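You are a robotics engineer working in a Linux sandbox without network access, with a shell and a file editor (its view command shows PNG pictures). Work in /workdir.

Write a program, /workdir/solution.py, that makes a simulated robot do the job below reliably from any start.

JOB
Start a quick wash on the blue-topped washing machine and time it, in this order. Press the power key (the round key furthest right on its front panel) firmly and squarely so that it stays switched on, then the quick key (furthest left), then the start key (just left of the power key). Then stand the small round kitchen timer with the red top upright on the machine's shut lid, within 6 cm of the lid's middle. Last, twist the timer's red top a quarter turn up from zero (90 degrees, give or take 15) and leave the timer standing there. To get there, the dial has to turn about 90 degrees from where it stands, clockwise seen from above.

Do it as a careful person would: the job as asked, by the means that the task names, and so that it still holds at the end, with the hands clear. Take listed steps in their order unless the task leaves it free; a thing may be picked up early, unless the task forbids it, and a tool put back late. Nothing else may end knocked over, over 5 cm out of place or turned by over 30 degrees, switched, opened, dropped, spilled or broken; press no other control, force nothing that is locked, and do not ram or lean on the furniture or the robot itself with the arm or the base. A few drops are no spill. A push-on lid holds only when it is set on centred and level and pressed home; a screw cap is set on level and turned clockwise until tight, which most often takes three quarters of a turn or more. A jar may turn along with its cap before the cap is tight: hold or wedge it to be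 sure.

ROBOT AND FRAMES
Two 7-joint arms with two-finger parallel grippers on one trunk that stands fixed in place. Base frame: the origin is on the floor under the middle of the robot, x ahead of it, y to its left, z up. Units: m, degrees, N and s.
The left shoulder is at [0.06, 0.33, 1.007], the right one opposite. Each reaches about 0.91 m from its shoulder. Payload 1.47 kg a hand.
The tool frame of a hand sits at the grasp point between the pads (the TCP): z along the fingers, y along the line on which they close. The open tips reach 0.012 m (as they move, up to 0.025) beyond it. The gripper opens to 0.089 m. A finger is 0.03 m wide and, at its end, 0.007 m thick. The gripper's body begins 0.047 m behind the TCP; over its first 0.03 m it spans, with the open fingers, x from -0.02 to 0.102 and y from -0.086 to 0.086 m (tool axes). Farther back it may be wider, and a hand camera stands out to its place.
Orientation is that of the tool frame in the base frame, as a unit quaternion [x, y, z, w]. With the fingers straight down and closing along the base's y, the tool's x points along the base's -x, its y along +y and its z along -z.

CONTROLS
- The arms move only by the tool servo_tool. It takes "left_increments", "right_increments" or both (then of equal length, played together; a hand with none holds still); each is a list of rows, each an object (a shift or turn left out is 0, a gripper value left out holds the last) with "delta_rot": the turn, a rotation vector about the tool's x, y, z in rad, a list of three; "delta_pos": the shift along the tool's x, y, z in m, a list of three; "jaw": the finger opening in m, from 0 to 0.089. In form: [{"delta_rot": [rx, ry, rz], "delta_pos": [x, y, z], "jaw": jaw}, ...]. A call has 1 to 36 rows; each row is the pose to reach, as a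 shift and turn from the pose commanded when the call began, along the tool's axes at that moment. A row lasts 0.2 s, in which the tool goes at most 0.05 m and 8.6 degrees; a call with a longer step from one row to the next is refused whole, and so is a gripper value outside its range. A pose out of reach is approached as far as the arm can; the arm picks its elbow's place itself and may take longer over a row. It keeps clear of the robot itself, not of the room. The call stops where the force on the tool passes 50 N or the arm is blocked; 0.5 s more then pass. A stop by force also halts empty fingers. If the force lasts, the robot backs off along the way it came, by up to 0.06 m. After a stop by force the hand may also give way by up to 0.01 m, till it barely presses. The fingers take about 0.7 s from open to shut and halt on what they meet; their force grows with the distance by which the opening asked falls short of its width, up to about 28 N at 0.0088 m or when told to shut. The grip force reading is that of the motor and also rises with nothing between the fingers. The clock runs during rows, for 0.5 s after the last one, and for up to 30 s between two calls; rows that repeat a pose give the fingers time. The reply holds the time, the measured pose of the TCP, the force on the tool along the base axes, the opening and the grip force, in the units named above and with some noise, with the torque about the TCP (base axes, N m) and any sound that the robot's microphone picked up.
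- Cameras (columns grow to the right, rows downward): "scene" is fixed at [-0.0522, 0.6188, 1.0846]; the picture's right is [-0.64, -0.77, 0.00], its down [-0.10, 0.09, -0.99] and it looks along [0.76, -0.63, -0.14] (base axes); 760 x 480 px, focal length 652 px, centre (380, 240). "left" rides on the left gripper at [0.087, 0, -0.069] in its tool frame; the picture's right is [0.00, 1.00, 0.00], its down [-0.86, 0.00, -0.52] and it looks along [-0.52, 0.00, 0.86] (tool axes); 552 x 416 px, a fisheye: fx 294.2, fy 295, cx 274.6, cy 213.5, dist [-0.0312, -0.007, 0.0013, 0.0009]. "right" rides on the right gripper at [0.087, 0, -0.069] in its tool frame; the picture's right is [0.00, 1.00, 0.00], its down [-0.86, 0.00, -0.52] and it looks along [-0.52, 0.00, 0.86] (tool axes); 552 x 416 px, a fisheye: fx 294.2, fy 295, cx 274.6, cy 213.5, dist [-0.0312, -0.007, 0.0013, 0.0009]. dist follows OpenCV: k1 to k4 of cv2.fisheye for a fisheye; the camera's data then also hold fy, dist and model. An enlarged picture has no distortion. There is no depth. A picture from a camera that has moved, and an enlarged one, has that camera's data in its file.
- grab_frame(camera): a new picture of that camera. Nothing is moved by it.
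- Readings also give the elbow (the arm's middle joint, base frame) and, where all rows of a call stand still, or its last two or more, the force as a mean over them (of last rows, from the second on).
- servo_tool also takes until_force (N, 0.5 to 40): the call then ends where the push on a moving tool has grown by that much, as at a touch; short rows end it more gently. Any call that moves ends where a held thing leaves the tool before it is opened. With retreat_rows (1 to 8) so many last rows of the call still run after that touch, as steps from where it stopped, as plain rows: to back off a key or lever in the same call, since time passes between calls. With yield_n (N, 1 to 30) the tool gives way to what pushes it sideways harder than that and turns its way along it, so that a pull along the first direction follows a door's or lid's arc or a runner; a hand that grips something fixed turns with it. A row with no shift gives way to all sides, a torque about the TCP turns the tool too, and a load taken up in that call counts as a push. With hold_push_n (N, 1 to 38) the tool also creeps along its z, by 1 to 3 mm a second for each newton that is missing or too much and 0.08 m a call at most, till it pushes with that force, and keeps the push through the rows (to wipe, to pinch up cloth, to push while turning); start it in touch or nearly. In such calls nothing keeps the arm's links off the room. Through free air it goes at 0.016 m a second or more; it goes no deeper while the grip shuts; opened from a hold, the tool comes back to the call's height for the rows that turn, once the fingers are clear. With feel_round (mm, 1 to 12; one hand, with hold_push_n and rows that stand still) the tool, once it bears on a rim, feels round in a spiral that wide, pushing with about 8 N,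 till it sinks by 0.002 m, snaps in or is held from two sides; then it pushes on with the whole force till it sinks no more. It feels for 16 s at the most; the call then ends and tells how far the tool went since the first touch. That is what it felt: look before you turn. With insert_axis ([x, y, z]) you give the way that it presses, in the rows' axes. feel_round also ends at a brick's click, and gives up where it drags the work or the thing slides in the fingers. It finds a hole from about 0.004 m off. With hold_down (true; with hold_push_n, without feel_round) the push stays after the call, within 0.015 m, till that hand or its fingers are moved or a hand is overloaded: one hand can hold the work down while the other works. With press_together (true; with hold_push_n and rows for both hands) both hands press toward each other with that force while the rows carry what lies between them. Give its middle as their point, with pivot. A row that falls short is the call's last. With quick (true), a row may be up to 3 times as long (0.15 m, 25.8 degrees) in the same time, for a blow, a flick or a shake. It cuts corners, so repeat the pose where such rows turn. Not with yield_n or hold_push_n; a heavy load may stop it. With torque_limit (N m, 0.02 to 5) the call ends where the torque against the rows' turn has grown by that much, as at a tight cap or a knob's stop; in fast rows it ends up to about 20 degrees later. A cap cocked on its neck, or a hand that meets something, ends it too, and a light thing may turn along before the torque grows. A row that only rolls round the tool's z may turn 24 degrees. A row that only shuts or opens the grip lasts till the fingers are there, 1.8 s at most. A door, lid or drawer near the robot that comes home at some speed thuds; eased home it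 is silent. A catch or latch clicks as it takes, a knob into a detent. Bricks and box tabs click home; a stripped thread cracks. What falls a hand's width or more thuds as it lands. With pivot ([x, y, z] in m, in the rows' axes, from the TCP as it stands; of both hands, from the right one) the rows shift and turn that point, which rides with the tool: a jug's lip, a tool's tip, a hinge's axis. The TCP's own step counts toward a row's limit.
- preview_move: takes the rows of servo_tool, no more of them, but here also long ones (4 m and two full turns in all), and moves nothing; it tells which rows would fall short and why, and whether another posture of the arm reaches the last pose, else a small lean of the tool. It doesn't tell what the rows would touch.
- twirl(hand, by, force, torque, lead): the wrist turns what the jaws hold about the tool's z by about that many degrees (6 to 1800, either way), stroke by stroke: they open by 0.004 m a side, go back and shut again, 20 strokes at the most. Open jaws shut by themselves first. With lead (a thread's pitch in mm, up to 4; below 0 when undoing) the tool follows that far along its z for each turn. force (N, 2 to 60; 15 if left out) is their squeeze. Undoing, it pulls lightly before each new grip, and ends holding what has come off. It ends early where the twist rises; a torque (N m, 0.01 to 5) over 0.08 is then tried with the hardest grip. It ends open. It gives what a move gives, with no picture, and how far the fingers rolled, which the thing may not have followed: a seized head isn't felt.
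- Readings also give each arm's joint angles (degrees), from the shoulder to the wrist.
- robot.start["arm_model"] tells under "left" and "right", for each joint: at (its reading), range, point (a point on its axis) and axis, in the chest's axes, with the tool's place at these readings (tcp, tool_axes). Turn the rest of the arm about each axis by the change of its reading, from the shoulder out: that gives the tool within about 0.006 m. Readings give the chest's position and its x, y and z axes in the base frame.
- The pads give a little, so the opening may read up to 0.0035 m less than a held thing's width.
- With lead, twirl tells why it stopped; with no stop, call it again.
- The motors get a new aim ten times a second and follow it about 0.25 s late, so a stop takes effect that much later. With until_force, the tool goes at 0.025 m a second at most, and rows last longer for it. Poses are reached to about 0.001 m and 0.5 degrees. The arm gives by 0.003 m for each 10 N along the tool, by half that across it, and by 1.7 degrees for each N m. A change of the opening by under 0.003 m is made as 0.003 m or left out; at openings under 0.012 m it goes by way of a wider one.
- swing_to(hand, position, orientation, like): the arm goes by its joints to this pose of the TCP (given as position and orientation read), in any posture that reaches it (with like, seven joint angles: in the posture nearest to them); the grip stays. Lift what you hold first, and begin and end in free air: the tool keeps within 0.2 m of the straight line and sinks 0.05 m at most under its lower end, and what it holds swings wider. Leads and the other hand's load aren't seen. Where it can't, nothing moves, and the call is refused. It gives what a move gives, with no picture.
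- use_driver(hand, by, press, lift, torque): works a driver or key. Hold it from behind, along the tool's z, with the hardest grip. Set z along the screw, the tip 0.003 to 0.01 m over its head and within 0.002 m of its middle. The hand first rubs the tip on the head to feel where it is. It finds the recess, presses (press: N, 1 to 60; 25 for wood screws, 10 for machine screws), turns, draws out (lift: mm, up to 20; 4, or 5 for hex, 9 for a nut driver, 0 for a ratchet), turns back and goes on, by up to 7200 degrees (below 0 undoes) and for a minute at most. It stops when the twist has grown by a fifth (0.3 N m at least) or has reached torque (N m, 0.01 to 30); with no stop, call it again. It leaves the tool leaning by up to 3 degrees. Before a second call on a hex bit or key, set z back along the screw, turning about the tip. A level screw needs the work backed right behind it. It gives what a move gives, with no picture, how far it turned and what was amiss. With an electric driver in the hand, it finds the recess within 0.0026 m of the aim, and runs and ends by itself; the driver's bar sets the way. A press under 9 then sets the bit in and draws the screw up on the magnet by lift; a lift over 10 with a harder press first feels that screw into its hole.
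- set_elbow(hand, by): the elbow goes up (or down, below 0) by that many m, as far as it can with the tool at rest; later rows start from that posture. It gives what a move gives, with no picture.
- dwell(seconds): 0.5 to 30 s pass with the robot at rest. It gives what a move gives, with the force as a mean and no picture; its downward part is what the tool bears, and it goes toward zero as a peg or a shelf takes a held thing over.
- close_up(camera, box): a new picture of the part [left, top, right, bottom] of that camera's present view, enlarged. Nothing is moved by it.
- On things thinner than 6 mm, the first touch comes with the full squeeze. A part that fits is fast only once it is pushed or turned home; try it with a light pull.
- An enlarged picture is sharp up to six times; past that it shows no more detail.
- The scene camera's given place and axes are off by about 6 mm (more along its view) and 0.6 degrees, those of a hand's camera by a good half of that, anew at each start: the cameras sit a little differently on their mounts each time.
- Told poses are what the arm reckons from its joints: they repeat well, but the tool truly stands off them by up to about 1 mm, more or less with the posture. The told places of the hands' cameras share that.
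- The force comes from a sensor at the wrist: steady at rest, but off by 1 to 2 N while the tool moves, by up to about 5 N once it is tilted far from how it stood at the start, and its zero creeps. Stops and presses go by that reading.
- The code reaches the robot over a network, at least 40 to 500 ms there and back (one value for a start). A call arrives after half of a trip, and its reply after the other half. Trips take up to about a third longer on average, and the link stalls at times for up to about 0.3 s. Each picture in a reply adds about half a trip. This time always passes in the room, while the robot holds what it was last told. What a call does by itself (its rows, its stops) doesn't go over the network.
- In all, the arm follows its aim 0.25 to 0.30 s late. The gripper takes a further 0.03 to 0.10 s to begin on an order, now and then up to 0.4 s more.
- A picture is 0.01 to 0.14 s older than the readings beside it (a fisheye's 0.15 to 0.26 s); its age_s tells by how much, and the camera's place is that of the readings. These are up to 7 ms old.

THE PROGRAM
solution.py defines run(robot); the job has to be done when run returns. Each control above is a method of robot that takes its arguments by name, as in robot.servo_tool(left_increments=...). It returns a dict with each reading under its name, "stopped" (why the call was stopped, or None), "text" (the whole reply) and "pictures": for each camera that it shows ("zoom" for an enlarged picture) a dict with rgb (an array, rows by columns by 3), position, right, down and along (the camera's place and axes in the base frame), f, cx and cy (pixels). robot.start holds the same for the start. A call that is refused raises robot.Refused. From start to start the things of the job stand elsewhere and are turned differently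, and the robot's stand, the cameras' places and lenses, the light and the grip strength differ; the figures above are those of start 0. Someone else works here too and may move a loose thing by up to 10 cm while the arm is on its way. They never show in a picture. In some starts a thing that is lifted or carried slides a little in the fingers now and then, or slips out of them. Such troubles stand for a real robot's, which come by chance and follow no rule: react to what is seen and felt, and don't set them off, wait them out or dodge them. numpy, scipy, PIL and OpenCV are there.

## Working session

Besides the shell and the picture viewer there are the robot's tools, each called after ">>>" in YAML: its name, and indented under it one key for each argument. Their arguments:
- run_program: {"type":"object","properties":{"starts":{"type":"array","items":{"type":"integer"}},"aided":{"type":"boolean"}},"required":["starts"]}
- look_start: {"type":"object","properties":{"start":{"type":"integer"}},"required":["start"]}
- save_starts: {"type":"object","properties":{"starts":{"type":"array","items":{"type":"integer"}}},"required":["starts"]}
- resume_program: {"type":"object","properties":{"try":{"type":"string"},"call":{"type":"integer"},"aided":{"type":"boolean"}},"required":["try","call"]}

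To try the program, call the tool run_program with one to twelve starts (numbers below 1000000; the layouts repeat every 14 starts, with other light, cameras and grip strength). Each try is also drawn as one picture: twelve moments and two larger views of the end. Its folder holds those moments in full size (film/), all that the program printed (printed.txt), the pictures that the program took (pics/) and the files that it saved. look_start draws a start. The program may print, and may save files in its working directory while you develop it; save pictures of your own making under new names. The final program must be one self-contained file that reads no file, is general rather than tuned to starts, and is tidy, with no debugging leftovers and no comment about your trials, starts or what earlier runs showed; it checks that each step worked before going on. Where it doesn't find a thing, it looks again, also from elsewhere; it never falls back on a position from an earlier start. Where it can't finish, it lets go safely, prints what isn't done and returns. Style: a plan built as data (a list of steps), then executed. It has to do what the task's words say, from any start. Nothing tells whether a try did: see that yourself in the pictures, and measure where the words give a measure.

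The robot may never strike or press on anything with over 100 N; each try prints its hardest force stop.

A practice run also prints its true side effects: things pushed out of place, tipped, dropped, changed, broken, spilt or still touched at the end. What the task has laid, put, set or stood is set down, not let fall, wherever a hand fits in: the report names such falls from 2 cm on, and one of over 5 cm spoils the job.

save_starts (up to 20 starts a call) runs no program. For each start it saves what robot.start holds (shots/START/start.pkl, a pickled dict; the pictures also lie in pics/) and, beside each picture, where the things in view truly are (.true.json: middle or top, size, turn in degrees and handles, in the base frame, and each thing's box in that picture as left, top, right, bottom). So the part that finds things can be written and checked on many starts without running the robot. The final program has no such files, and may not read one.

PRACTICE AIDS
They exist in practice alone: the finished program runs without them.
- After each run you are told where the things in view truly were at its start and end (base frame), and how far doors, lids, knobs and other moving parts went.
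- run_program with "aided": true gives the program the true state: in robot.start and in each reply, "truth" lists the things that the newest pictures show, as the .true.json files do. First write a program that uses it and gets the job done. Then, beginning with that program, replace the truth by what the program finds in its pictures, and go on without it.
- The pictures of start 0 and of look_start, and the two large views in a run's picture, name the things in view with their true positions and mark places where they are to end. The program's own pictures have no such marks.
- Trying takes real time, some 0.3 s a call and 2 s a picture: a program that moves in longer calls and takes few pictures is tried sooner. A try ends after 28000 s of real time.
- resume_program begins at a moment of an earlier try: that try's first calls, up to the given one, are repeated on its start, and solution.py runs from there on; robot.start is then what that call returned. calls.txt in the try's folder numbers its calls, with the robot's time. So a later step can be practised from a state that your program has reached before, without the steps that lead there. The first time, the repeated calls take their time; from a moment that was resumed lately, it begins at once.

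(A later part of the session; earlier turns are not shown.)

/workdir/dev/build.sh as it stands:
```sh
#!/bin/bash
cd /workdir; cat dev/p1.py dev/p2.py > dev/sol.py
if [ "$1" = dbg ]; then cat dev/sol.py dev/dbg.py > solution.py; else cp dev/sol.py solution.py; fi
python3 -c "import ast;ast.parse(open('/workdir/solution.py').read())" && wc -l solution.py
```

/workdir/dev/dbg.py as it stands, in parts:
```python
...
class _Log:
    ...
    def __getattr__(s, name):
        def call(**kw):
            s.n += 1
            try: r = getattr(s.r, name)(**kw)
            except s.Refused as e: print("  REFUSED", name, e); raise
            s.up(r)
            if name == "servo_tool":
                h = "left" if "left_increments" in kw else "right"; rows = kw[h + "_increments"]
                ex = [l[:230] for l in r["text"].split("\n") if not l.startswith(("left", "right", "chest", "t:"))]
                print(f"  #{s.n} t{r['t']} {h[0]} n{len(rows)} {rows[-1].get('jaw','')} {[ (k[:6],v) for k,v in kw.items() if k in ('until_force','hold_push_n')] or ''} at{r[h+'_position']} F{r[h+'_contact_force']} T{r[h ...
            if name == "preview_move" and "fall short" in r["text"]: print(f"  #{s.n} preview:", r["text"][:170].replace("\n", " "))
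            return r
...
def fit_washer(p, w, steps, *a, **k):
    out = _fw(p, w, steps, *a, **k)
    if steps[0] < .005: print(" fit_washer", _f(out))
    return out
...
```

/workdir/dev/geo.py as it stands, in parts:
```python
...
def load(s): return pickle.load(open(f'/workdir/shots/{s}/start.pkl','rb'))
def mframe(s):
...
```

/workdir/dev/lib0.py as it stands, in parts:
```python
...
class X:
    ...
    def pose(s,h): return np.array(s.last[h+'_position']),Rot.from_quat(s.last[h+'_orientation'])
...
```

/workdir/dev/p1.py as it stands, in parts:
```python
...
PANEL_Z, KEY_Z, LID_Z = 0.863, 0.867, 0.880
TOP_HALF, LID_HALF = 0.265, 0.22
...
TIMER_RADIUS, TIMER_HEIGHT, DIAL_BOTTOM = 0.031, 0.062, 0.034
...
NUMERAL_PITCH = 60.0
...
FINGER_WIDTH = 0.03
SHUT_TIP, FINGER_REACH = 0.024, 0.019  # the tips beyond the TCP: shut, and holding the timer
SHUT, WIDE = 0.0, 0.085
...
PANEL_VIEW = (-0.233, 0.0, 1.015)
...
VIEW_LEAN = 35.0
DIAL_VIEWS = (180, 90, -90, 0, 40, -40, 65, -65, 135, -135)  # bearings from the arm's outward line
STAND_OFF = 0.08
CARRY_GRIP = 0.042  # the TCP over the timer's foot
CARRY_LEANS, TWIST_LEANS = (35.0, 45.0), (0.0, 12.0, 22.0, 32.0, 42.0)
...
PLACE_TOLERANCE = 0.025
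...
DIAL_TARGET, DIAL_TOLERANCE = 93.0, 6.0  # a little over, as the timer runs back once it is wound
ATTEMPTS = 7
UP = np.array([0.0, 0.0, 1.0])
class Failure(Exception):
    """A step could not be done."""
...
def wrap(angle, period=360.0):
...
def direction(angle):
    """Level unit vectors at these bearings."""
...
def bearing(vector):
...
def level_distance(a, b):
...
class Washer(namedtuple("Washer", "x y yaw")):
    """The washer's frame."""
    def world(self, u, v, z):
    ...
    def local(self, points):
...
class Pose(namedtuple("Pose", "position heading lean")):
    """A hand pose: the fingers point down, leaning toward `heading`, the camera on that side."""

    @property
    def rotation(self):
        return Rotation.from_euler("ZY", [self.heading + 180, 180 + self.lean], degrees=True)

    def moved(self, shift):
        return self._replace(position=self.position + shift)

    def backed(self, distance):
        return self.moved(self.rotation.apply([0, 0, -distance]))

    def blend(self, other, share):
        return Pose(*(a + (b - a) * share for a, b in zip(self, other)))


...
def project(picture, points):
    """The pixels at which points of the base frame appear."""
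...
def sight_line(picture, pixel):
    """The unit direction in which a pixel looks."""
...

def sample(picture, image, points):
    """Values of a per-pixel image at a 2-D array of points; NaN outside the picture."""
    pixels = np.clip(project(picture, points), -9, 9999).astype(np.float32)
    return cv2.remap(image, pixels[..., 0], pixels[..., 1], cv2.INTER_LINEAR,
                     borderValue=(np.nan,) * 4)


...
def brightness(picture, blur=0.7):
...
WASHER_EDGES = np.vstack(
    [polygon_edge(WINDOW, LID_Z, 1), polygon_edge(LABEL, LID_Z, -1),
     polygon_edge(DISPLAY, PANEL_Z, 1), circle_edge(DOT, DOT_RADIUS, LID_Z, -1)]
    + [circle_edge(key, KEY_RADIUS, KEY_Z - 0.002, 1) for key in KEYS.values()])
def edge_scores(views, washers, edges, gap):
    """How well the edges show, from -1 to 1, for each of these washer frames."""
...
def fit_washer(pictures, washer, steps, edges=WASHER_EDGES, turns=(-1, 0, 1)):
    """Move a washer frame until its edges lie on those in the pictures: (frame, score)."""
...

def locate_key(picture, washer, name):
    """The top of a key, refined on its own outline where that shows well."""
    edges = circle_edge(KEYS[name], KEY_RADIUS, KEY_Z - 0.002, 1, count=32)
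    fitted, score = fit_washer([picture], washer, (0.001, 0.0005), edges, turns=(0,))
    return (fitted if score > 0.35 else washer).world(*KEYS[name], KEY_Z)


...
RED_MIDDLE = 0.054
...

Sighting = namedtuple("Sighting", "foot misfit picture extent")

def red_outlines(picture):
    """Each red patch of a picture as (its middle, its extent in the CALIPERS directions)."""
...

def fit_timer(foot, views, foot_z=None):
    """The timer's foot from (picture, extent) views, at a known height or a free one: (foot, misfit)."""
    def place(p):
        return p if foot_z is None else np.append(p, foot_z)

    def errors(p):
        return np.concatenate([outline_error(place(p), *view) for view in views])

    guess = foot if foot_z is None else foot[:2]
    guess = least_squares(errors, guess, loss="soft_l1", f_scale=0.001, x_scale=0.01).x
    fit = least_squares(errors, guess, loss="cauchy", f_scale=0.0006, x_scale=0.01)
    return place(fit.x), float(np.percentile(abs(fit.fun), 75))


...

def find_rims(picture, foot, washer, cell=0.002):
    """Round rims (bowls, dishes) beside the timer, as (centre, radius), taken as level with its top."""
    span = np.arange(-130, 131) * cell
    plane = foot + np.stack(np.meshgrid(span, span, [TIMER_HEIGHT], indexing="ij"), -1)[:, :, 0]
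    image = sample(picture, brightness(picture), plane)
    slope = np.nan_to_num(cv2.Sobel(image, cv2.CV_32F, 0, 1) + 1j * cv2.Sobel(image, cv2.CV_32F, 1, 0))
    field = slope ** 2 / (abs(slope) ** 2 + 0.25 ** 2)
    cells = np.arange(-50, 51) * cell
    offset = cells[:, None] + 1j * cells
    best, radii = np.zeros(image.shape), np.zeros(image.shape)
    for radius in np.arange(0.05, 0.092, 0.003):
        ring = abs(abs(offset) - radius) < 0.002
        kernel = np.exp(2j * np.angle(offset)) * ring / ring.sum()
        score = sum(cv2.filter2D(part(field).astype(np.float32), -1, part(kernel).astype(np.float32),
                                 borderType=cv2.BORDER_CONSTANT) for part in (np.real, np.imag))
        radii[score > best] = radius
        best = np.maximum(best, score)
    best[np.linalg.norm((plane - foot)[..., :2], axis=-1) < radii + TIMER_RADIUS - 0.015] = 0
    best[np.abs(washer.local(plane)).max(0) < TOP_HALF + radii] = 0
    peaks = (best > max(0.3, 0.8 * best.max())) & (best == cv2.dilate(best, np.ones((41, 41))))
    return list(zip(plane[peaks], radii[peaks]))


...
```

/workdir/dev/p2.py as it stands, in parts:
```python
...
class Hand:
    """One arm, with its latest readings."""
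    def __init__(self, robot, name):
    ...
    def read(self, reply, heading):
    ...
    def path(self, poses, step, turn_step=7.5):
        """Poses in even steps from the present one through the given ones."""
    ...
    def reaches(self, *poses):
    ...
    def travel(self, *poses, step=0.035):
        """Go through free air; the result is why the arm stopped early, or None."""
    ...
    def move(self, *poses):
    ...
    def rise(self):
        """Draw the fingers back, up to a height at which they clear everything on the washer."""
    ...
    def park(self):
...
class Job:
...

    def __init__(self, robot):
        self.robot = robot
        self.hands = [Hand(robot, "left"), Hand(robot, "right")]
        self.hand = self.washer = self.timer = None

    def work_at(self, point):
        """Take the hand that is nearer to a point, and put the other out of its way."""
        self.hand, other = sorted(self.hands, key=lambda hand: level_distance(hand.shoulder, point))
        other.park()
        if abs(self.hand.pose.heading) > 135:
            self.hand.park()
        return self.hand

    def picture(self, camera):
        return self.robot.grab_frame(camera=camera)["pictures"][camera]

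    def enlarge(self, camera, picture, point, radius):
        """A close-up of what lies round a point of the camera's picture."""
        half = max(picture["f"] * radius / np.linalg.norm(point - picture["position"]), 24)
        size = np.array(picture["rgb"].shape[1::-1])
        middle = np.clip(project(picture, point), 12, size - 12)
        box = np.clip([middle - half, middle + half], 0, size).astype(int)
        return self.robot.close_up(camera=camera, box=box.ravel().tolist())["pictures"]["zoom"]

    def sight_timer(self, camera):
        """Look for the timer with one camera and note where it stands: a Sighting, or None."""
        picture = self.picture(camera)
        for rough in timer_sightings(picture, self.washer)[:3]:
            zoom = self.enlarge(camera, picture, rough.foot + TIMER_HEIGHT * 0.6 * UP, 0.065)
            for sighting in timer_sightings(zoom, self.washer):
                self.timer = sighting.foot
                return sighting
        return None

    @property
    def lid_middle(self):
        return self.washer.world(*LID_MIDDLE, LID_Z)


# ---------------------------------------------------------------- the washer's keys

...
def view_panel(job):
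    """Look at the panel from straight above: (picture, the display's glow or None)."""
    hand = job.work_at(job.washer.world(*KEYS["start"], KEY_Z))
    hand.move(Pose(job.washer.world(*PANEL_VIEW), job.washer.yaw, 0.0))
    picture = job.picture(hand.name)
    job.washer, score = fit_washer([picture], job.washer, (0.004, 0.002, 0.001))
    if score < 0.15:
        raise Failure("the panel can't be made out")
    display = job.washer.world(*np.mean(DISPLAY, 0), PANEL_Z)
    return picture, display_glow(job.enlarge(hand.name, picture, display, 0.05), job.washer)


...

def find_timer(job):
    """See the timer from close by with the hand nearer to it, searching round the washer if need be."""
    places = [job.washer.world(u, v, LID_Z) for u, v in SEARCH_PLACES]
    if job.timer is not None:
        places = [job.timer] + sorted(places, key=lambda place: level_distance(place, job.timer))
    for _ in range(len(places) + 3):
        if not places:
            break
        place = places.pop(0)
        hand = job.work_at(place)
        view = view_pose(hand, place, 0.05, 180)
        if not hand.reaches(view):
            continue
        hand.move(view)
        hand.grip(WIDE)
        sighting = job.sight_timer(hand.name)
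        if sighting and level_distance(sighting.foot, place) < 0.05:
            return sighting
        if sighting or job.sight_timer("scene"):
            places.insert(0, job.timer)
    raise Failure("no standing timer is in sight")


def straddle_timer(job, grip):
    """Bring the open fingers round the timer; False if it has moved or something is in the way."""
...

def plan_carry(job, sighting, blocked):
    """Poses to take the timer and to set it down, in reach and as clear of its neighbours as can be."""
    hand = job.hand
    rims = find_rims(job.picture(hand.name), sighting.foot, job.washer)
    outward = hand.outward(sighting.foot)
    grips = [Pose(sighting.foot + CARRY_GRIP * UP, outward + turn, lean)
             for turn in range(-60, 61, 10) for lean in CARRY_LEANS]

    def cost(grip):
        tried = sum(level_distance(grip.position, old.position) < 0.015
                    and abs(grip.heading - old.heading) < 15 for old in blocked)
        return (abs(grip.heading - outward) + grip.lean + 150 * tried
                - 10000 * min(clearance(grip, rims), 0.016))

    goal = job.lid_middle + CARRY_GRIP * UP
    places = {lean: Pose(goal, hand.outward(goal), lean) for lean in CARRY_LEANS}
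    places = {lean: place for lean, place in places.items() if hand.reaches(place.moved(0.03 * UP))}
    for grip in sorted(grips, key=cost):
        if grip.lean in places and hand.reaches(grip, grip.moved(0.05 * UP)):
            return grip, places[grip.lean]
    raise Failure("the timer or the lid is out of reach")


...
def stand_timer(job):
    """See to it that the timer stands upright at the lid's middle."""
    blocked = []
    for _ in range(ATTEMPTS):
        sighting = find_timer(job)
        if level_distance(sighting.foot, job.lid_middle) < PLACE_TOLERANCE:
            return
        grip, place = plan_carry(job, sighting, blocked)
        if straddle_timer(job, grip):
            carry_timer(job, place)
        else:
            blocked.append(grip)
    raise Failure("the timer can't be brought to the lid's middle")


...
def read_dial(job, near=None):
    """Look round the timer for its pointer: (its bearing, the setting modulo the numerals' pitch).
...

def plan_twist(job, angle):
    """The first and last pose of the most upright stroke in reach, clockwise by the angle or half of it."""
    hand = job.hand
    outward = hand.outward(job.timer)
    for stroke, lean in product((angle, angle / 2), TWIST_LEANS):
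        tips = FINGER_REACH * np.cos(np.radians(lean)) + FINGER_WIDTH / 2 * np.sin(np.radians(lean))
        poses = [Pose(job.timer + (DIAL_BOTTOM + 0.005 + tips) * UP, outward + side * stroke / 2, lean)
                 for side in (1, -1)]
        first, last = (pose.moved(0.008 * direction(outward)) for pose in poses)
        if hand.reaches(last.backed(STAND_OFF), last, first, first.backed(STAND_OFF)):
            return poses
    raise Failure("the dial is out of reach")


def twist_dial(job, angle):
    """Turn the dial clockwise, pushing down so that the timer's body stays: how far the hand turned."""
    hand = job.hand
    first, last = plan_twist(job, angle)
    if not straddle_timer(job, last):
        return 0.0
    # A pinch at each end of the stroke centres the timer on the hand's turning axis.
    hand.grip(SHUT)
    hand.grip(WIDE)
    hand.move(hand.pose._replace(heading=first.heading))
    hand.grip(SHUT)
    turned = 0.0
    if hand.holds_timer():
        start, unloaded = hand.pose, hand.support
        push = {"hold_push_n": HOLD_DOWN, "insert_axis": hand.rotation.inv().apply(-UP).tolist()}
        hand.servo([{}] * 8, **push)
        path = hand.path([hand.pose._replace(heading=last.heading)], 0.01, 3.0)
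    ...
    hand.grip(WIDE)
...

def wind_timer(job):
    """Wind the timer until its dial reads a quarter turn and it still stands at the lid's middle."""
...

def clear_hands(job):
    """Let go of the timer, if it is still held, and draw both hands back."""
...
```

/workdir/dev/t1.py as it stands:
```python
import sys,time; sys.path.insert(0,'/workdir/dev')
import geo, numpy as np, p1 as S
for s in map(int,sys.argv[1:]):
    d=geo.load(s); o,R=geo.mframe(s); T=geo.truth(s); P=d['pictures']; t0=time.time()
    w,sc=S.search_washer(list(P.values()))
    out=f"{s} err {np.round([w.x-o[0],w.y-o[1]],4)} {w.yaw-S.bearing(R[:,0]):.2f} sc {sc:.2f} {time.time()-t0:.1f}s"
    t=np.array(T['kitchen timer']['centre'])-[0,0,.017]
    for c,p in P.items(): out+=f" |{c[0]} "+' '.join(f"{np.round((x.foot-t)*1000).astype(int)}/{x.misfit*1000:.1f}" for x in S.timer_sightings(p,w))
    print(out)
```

View /workdir/dev/a.png

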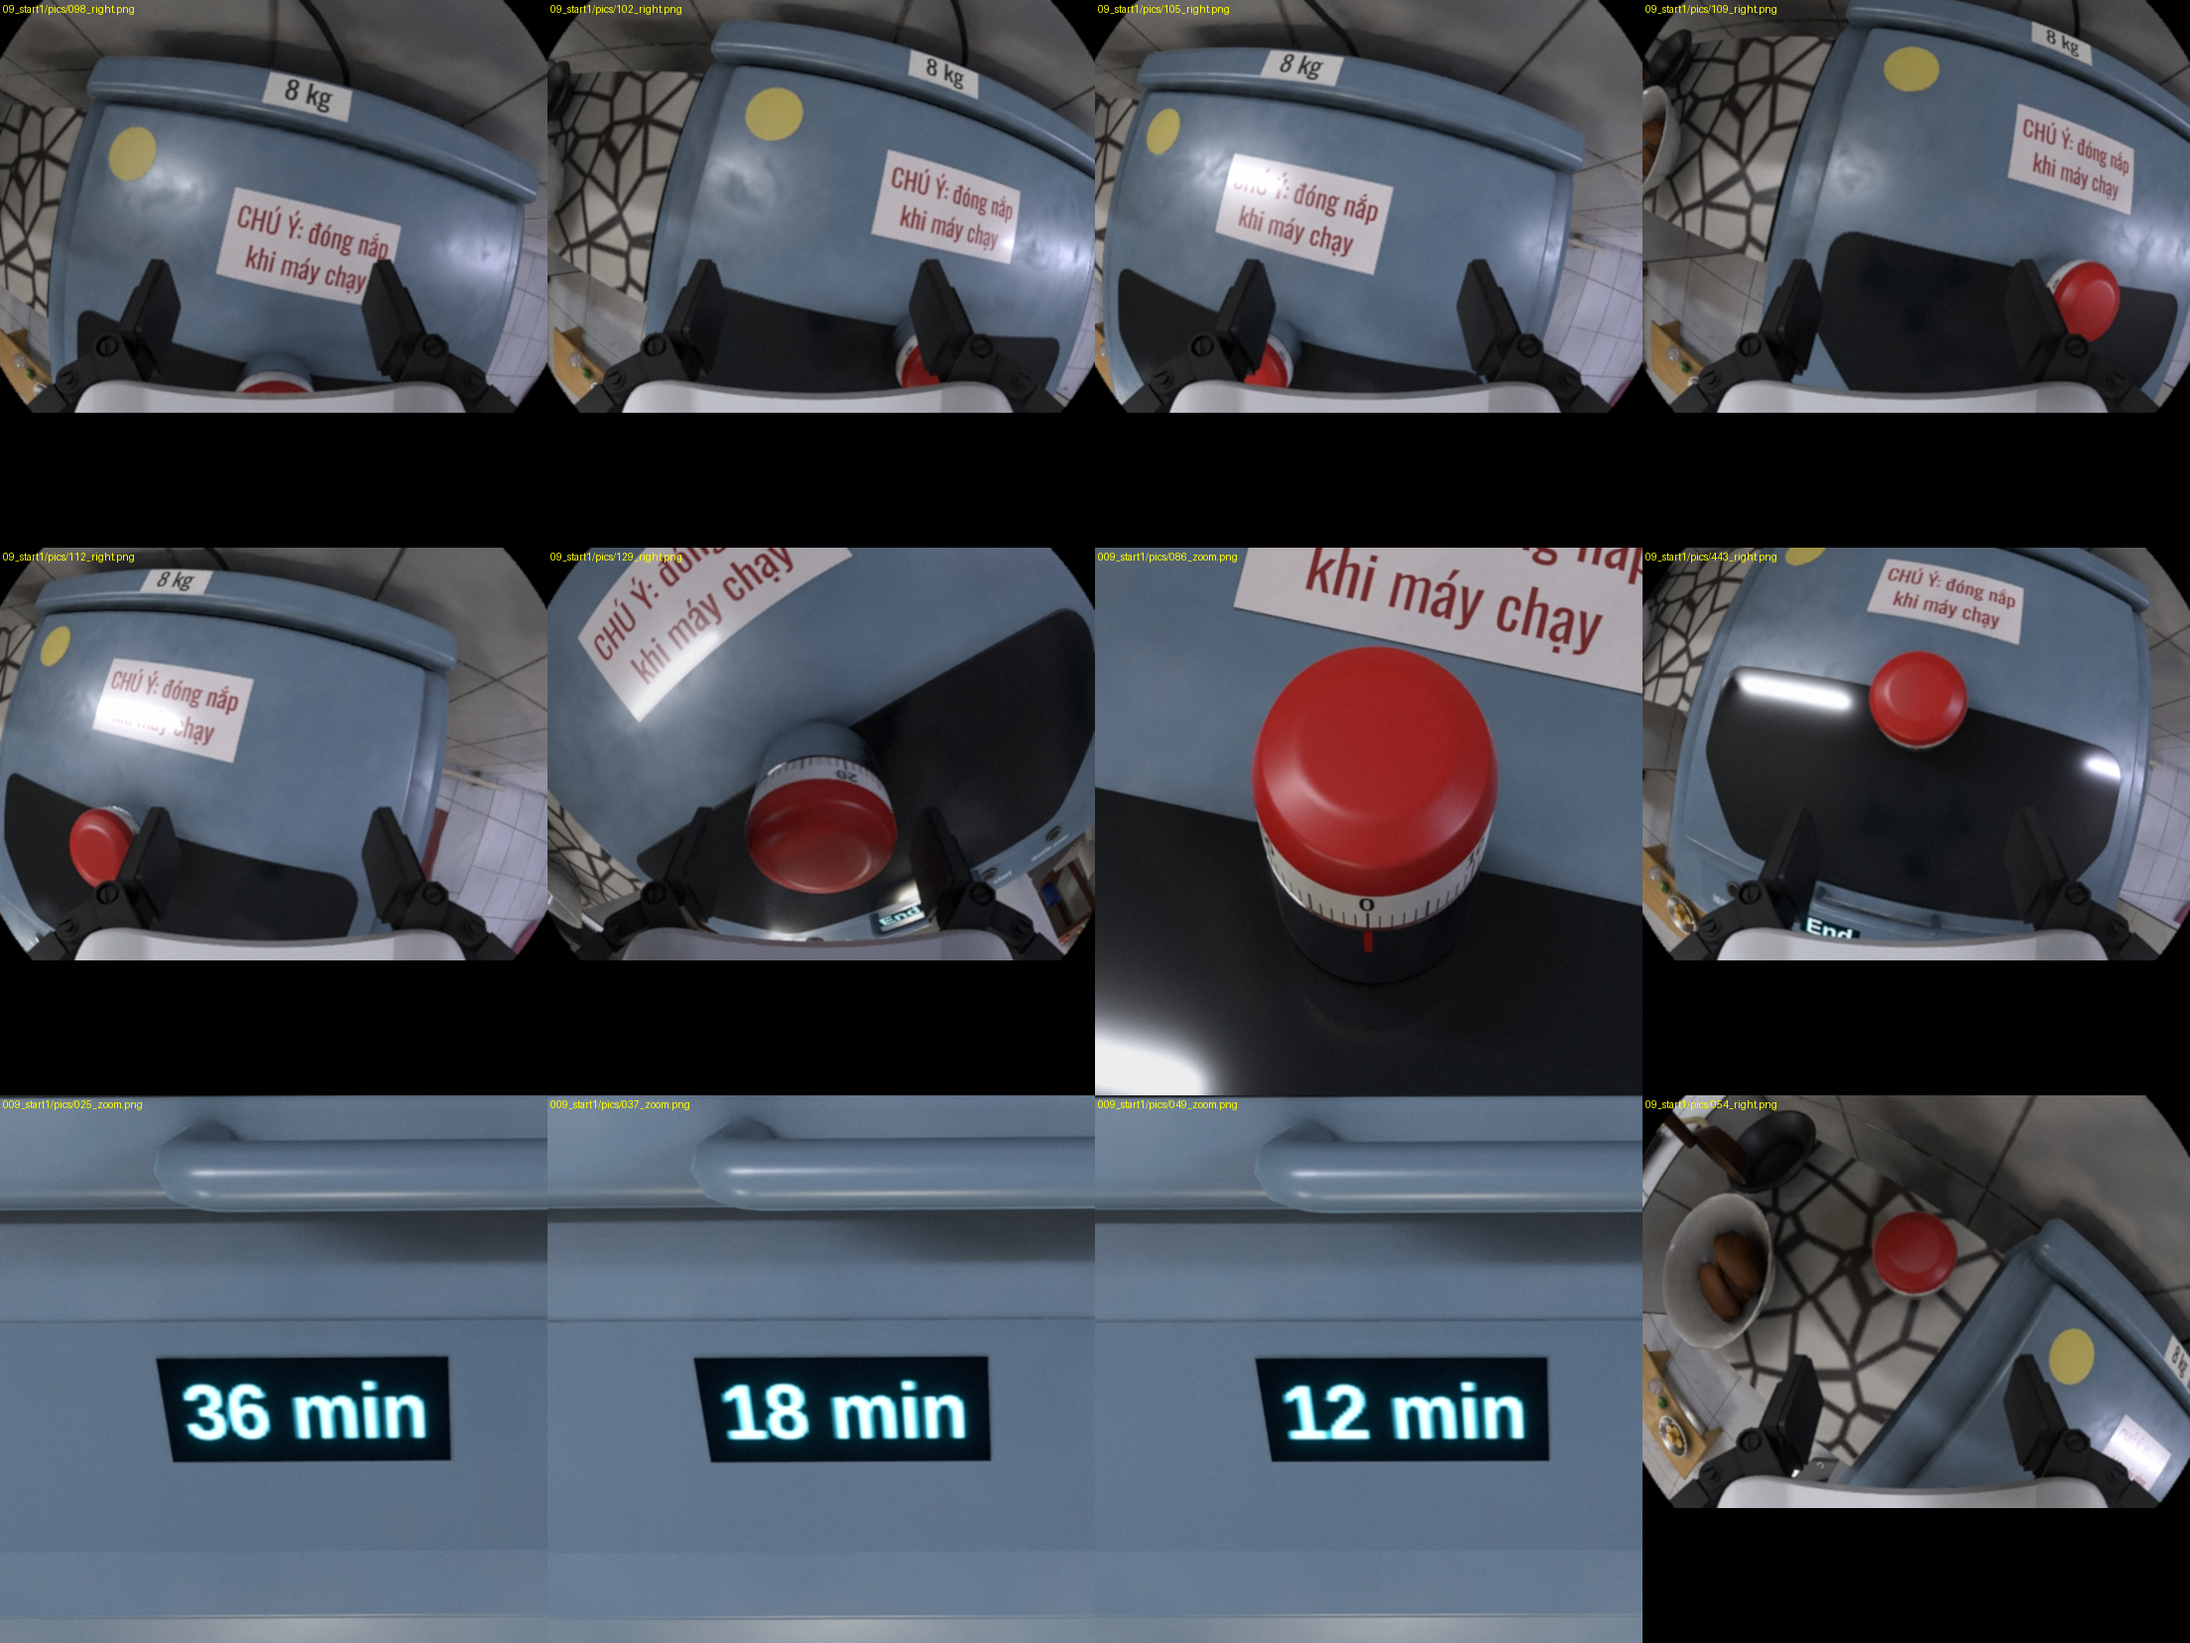

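```bash
cd /workdir; cat > dev/t4.py <<'E'
import sys,time; sys.path.insert(0,'/workdir/dev')
import numpy as np, p1 as S, ld, geo
def sh(p,t): return dict(p,position=p['position']+t*p['along'])
def cal(p,w):
    out=[]
    for t in np.arange(-.016,.0161,.002):
        f,s=S.fit_washer([sh(p,t)],w,(.003,.0015,.0007))
        s=S.edge_scores([(sh(p,t),S.brightness(p))],[f],S.WASHER_EDGES,.0025)[0]
        out.append((s,t,f))
    return out
def rep(n,p,w):
    t0=time.time(); o=cal(p,w); s,t,f=max(o)
    print(n,'t',round(t*1000),'s %.2f'%s,'err',np.round([(f.x-w.x)*1000,(f.y-w.y)*1000,f.yaw-w.yaw],1),' '.join('%2d'%(100*a[0]) for a in o),'%.1fs'%(time.time()-t0))
W={}
for s in range(14):
    o,R=geo.mframe(s); W[s]=w=S.Washer(o[0],o[1],S.bearing(R[:,0]))
    if s<6:
        for c in ('left','right'): rep(f'{s} {c}',geo.load(s)['pictures'][c],w)
for run,s,fs in (('009_start0',0,['013_right','022_right','053_left','081_right']),('009_start1',1,['015_right','024_right','054_right','080_right','098_right'])):
    for f in fs: rep(run+f,ld.pic(f'/workdir/runs/{run}/pics/{f}.png'),W[s])
E
python3 dev/t4.py
```

```text
0 left t -6 s 0.51 err [-0.8  0.7  0.2] 40 44 47 49 50 51 50 49 46 42 39 35 32 29 26 23 22 0.6s
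0 right t -6 s 0.57 err [ 6.7 -8.2 -0.4] 48 51 54 55 56 57 56 54 52 49 45 41 37 33 30 27 25 0.6s
1 left t 4 s 0.59 err [-1.5  2.3  0. ] 32 35 38 42 46 49 53 55 57 58 58 58 57 55 52 49 45 0.6s
1 right t -6 s 0.40 err [ 0.8 -4.5 -0.4] 31 34 37 38 39 40 40 39 37 36 35 34 32 31 29 27 25 0.6s
2 left t 0 s 0.56 err [ 1.5 -0.7  0. ] 42 45 48 50 52 54 55 55 55 55 53 51 48 45 42 38 35 0.6s
2 right t 8 s 0.58 err [ 2.2 -7.5  0.4] 20 20 21 23 26 28 32 34 40 48 54 57 57 55 51 44 39 0.7s
3 left t -2 s 0.52 err [0.8 5.2 0.2] 34 37 41 44 47 49 51 51 51 49 47 44 40 36 33 29 27 0.6s
3 right t -6 s 0.45 err [9.7 0.7 0. ] 39 40 42 43 44 45 45 44 44 43 41 39 37 34 32 29 26 0.7s
4 left t 4 s 0.57 err [-0.8 -5.2 -0.2] 31 35 40 45 48 51 53 54 56 56 57 56 55 54 51 48 45 0.7s
4 right t 2 s 0.69 err [-3.  -1.5  0. ] 27 28 33 38 45 53 60 65 68 69 68 65 59 53 46 40 34 0.5s
5 left t 2 s 0.50 err [ 0.   0.  -0.2] 28 30 33 37 40 44 46 48 49 50 49 47 45 41 38 35 31 0.6s
5 right t 8 s 0.50 err [ 6.  -4.5 -0.6] 25 27 29 32 36 39 42 45 47 48 49 50 50 49 48 47 45 0.6s
009_start0013_right t -6 s 0.71 err [-2.3  3.  -0.4] 48 53 59 65 70 71 69 67 61 57 54 52 48 44 39 36 32 0.6s
009_start0022_right t -8 s 0.71 err [-2.2  3.  -0.4] 48 55 61 67 70 69 67 64 59 56 51 46 45 40 37 34 37 0.6s
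009_start0053_left t 0 s 0.68 err [ 3.   3.7 -0.4] 23 27 31 33 36 40 50 60 68 63 49 34 30 29 29 20 25 0.6s
009_start0081_right t -8 s 0.56 err [-1.5  3.  -0.2] 20 23 32 48 55 53 41 29 22 20 22 23 21 19 13 11 19 0.6s
009_start1015_right t -6 s 0.70 err [1.5 0.8 0. ] 48 52 59 63 68 70 68 67 62 58 54 52 47 44 40 36 34 0.5s
009_start1024_right t -6 s 0.69 err [1.5 1.5 0.2] 44 51 57 63 67 68 67 64 61 58 55 50 45 43 39 38 37 0.6s
009_start1054_right t -4 s 0.17 err [2.3 0.8 0. ] 12 12 12 13 15 16 17 17 16 14 13 12 11 11 11 10  9 0.6s
009_start1080_right t -4 s 0.52 err [ 2.3 -0.7  0. ] 13 18 19 26 40 50 51 43 32 22 18 23 22 21 19 15 15 0.6s
009_start1098_right t -6 s 0.43 err [ 3.  -1.5  0.4] 28 29 34 38 41 43 41 36 30 26 24 21 19 17 14 14 13 0.6s
```

```bash
cd /workdir; python3 - <<'E'
p='/workdir/dev/p1.py'; s=open(p).read()
def rep(a,b):
    global s
    assert s.count(a)==1,(s.count(a),a); s=s.replace(a,b)
def between(a,b,new):
    global s
    i=s.index(a); j=s.index(b,i); s=s[:i]+new+s[j:]
rep('''def sample(picture, image, points):''','''def advanced(picture, distance):
    """The picture with its camera's place moved along the line of view."""
    return dict(picture, position=picture["position"] + distance * picture["along"])


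def sample(picture, image, points):''')
rep('''def locate_key(picture, washer, name):''','''def depth_error(picture, washer):
    """How much further along its view a camera sits than it tells, judged by the washer's size."""
    image = brightness(picture)

    def score(distance):
        moved = advanced(picture, distance)
        fitted, _ = fit_washer([moved], washer, (0.005, 0.0025, 0.0012, 0.0006))
        return edge_scores([(moved, image)], [fitted], WASHER_EDGES, 0.0025)[0]

    distances = np.arange(-0.018, 0.019, 0.002)
    return distances[np.convolve([score(d) for d in distances], [1, 2, 1], "same").argmax()]


def locate_key(picture, washer, name):''')
between('def fit_timer(','def find_rims(','''def fit_timer(foot, picture, extent):
    """The foot of the timer whose top fits a red patch best, starting from a guess."""
    for loss, scale in (("soft_l1", 0.001), ("cauchy", 0.0006)):
        fit = least_squares(outline_error, foot, args=(picture, extent), loss=loss, f_scale=scale, x_scale=0.01)
        foot = fit.x
    return Sighting(foot, float(np.percentile(abs(fit.fun), 75)), picture)


def is_over_lid(point, washer):
    return np.abs(washer.local(point)).max() < LID_HALF


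def timer_sightings(picture, washer):
    """Red patches that look like the top of a timer standing on or beside the washer, the best first."""
    found = []
    for middle, extent in red_outlines(picture):
        line = sight_line(picture, middle)
        if line[2] > -0.05:
            continue
        top = picture["position"] + line * (PANEL_Z + RED_MIDDLE - picture["position"][2]) / line[2]
        if np.abs(washer.local(top)).max() > 0.75:
            continue
        sighting = fit_timer(top - RED_MIDDLE * UP, picture, extent)
        reach = min(np.linalg.norm(sighting.foot - picture["position"]), 1.5)
        level, slack = (LID_Z, 0.006) if is_over_lid(sighting.foot, washer) else (PANEL_Z, 0.025)
        if abs(sighting.foot[2] - level) < slack + 0.06 * reach and sighting.misfit < 0.001 + 0.004 * reach:
            found.append(sighting)
    return sorted(found, key=lambda sighting: sighting.misfit)


''')
rep('"foot misfit picture extent"','"foot misfit picture"')
rep('''DIAL_VIEWS = (180, 90, -90, 0, 40, -40, 65, -65, 135, -135)  # bearings from the arm's outward line''',
    '''DIAL_VIEWS = (180, 90, -90, 135, -135)  # bearings from the arm's outward line''')
open(p,'w').write(s)

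p='/workdir/dev/p2.py'; s=open(p).read()
between('    def __init__(self, robot):\n        self.robot = robot\n        self.hands','    @property\n    def lid_middle','''    def __init__(self, robot):
        self.robot = robot
        self.hands = [Hand(robot, "left"), Hand(robot, "right")]
        self.depth_errors = {}
        self.hand = self.washer = self.timer = None

    def work_at(self, point):
        """Take the hand nearer to a point, with its camera checked, and put the other out of its way."""
        hand, other = sorted(self.hands, key=lambda hand: level_distance(hand.shoulder, point))
        other.park()
        self.hand = hand
        if hand.name not in self.depth_errors:
            hand.park()
            if hand.reaches(self.panel_view):
                hand.move(self.panel_view)
                self.depth_errors[hand.name] = depth_error(self.picture(hand.name), self.washer)
        return hand

    def picture(self, camera):
        picture = self.robot.grab_frame(camera=camera)["pictures"][camera]
        return advanced(picture, self.depth_errors.get(camera, 0.0))

    def enlarge(self, camera, picture, point, radius):
        """A close-up of what lies round a point of the camera's picture."""
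        half = max(picture["f"] * radius / np.linalg.norm(point - picture["position"]), 24)
        size = np.array(picture["rgb"].shape[1::-1])
        middle = np.clip(project(picture, point), 12, size - 12)
        box = np.clip([middle - half, middle + half], 0, size).astype(int)
        zoom = self.robot.close_up(camera=camera, box=box.ravel().tolist())["pictures"]["zoom"]
        return advanced(zoom, self.depth_errors.get(camera, 0.0))

    def sight_timer(self, camera):
        """Look for the timer with one camera and note where it stands: a Sighting, or None."""
        picture = self.picture(camera)
        for rough in timer_sightings(picture, self.washer)[:3]:
            zoom = self.enlarge(camera, picture, rough.foot + TIMER_HEIGHT * 0.6 * UP, 0.065)
            for sighting in timer_sightings(zoom, self.washer):
                self.timer = sighting.foot.copy()
                if is_over_lid(self.timer, self.washer):
                    self.timer[2] = LID_Z
                return sighting
        return None

    @property
    def panel_view(self):
        return Pose(self.washer.world(*PANEL_VIEW), self.washer.yaw, 0.0)

''')
rep('hand.move(Pose(job.washer.world(*PANEL_VIEW), job.washer.yaw, 0.0))','hand.move(job.panel_view)')
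rep('''        if sighting and level_distance(sighting.foot, place) < 0.05:
            return sighting
''','''        if sighting and level_distance(job.timer, place) < 0.05:
            return
''')
rep('def plan_carry(job, sighting, blocked):','def plan_carry(job, blocked):')
rep('''    rims = find_rims(job.picture(hand.name), sighting.foot, job.washer)
    outward = hand.outward(sighting.foot)
    grips = [Pose(sighting.foot + CARRY_GRIP''','''    rims = find_rims(job.picture(hand.name), job.timer, job.washer)
    outward = hand.outward(job.timer)
    grips = [Pose(job.timer + CARRY_GRIP''')
rep('''        sighting = find_timer(job)
        if level_distance(sighting.foot, job.lid_middle) < PLACE_TOLERANCE:
            return
        grip, place = plan_carry(job, sighting, blocked)''','''        find_timer(job)
        if level_distance(job.timer, job.lid_middle) < PLACE_TOLERANCE:
            return
        grip, place = plan_carry(job, blocked)''')
between('def plan_twist(','def twist_dial(','''def plan_stroke(job, angle, tip_height):
    """The first and last pose of the most upright stroke in reach, clockwise by the angle or half of it."""
    hand = job.hand
    outward = hand.outward(job.timer)
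    for stroke, lean in product((angle, angle / 2), TWIST_LEANS):
        tips = FINGER_REACH * np.cos(np.radians(lean)) + FINGER_WIDTH / 2 * np.sin(np.radians(lean))
        poses = [Pose(job.timer + (tip_height + tips) * UP, outward + side * stroke / 2, lean)
                 for side in (1, -1)]
        first, last = (pose.moved(0.008 * direction(outward)) for pose in poses)
        if hand.reaches(last.backed(STAND_OFF), last, first, first.backed(STAND_OFF)):
            return poses
    raise Failure("the dial is out of reach")


def turn_timer(job, angle):
    """Turn the whole timer clockwise where it stands, holding dial and body together."""
    hand = job.hand
    first, last = plan_stroke(job, angle, DIAL_BOTTOM / 2)
    if straddle_timer(job, first):
        hand.grip(SHUT)
        hand.travel(hand.pose._replace(heading=last.heading))
        hand.grip(WIDE)
        hand.rise()


''')
rep('first, last = plan_twist(job, angle)','first, last = plan_stroke(job, angle, DIAL_BOTTOM + 0.005)')
between('def wind_timer(','def clear_hands(','''def nearest_setting(estimate, reading):
    """The setting nearest to an estimate that agrees with a reading of the dial, if there is one."""
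    return estimate if reading is None else estimate + wrap(reading - estimate, NUMERAL_PITCH)


def wind_timer(job):
    """Wind the timer until its dial reads a quarter turn and it still stands at the lid's middle."""
    setting, pointer = 0.0, None
    for _ in range(ATTEMPTS):
        pointer, reading = read_dial(job, pointer)
        stood, far_side = job.timer, job.hand.outward(job.timer)
        side = 0.0 if pointer is None else wrap(pointer - far_side)
        if level_distance(stood, job.lid_middle) > PLACE_TOLERANCE + 0.01:
            pointer = None
        elif abs(side) < POINTER_HIDDEN:
            angle = -90.0 if side > 0 else 90.0
            turn_timer(job, angle)
            pointer = far_side + side - angle
        else:
            setting = nearest_setting(setting, reading)
            turned = twist_dial(job, np.clip(DIAL_TARGET - setting, -100, 100))
            if turned:
                after, reading = read_dial(job, pointer)
                if level_distance(job.timer, stood) < 0.03:  # take off what the body turned along
                    turned += wrap((far_side if after is None else after) - pointer)
                setting, pointer = nearest_setting(setting + turned, reading), after
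        stand_timer(job)
        if abs(setting - DIAL_TARGET) <= DIAL_TOLERANCE:
            print(f"the dial stands at {setting:.0f} degrees")
            return
    raise Failure(f"the dial stands at {setting:.0f} degrees")


''')
open(p,'w').write(s)
p='/workdir/dev/p1.py'; s=open(p).read()
rep('STAND_OFF = 0.08\n','POINTER_HIDDEN = 65  # so near to that line, the pointer is too hard to see\nSTAND_OFF = 0.08\n')
open(p,'w').write(s)
p='/workdir/dev/dbg.py'; s=open(p).read()
rep('plan_twist','plan_stroke depth_error turn_timer')
rep('if steps[0] < .005:','if steps[0] == .004:')
rep('"chest", "t:"','"chest", "t:", "head"')
open(p,'w').write(s)
E
dev/build.sh dbg; python3 dev/t1.py 0 1 2 3 4 5 6 7 8 9 10 11 12 13
```

```text
951 solution.py
0 err [ 0.0044 -0.0078] -0.33 sc 0.46 0.5s |s [17 -8  0]/0.5 |r [  4 -14  -1]/0.9 |l [-15  -4  10]/0.6
1 err [-0.     -0.0022] -0.32 sc 0.61 0.5s |s [0 1 7]/0.7 |r  |l 
2 err [-0.0015 -0.0037] 0.06 sc 0.38 0.5s |s [ 28   6 -12]/0.7 |r [-7 -7  8]/0.4 |l 
3 err [0.0019 0.0037] 0.79 sc 0.38 0.5s |s [ 55 -69 -30]/0.8 |r [ 59  68 -30]/1.2 |l [0 5 0]/0.6
4 err [-0.0035 -0.0037] -0.32 sc 0.43 0.5s |s [-8 25  8]/0.9 |r [11  3 -9]/3.3 |l 
5 err [ 0.0039 -0.0008] 0.42 sc 0.38 0.5s |s [ -3 -20  32]/0.7 |r [-4 -9 14]/0.4 |l [-8 -2  9]/0.7
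6 err [0.0014 0.0007] 0.42 sc 0.50 0.5s |s [12  6  3]/0.7 |r [-1  3  2]/0.7 |l [-12  -2  10]/1.0
7 err [-0.0026 -0.0003] 0.04 sc 0.47 0.5s |s [-12 -18  -4]/0.7 |r [-8 -6  4]/0.5 |l [-5 -1  1]/0.7
8 err [0.004  0.0013] 0.43 sc 0.63 0.5s |s [ 11 -16  -8]/0.4 |r  |l 
9 err [-0.0041 -0.0018] -0.33 sc 0.41 0.5s |s [ 29  45 -36]/0.6 |r [-13  -6   0]/0.6 |l [-2 -1  2]/0.5
10 err [-0.0011  0.0022] 0.04 sc 0.41 0.5s |s [-10  25 -12]/0.4 |r [ 59  56 -38]/3.0 |l [-3  3 -1]/0.3
11 err [-0.0011  0.0012] 0.04 sc 0.42 0.5s |s  |r [-7 -5  7]/0.6 |l [ 2 -1 -9]/0.6
12 err [-0.0026 -0.0003] -0.33 sc 0.51 0.5s |s [ 49  38 -20]/0.6 |r [ 55  49 -33]/2.2 |l [-9 -6  0]/0.4
13 err [0.0029 0.0082] 0.04 sc 0.53 0.5s |s [11 25 -1]/0.5 |r [-7 -3  2]/0.7 |l [-7  6  7]/0.5
```

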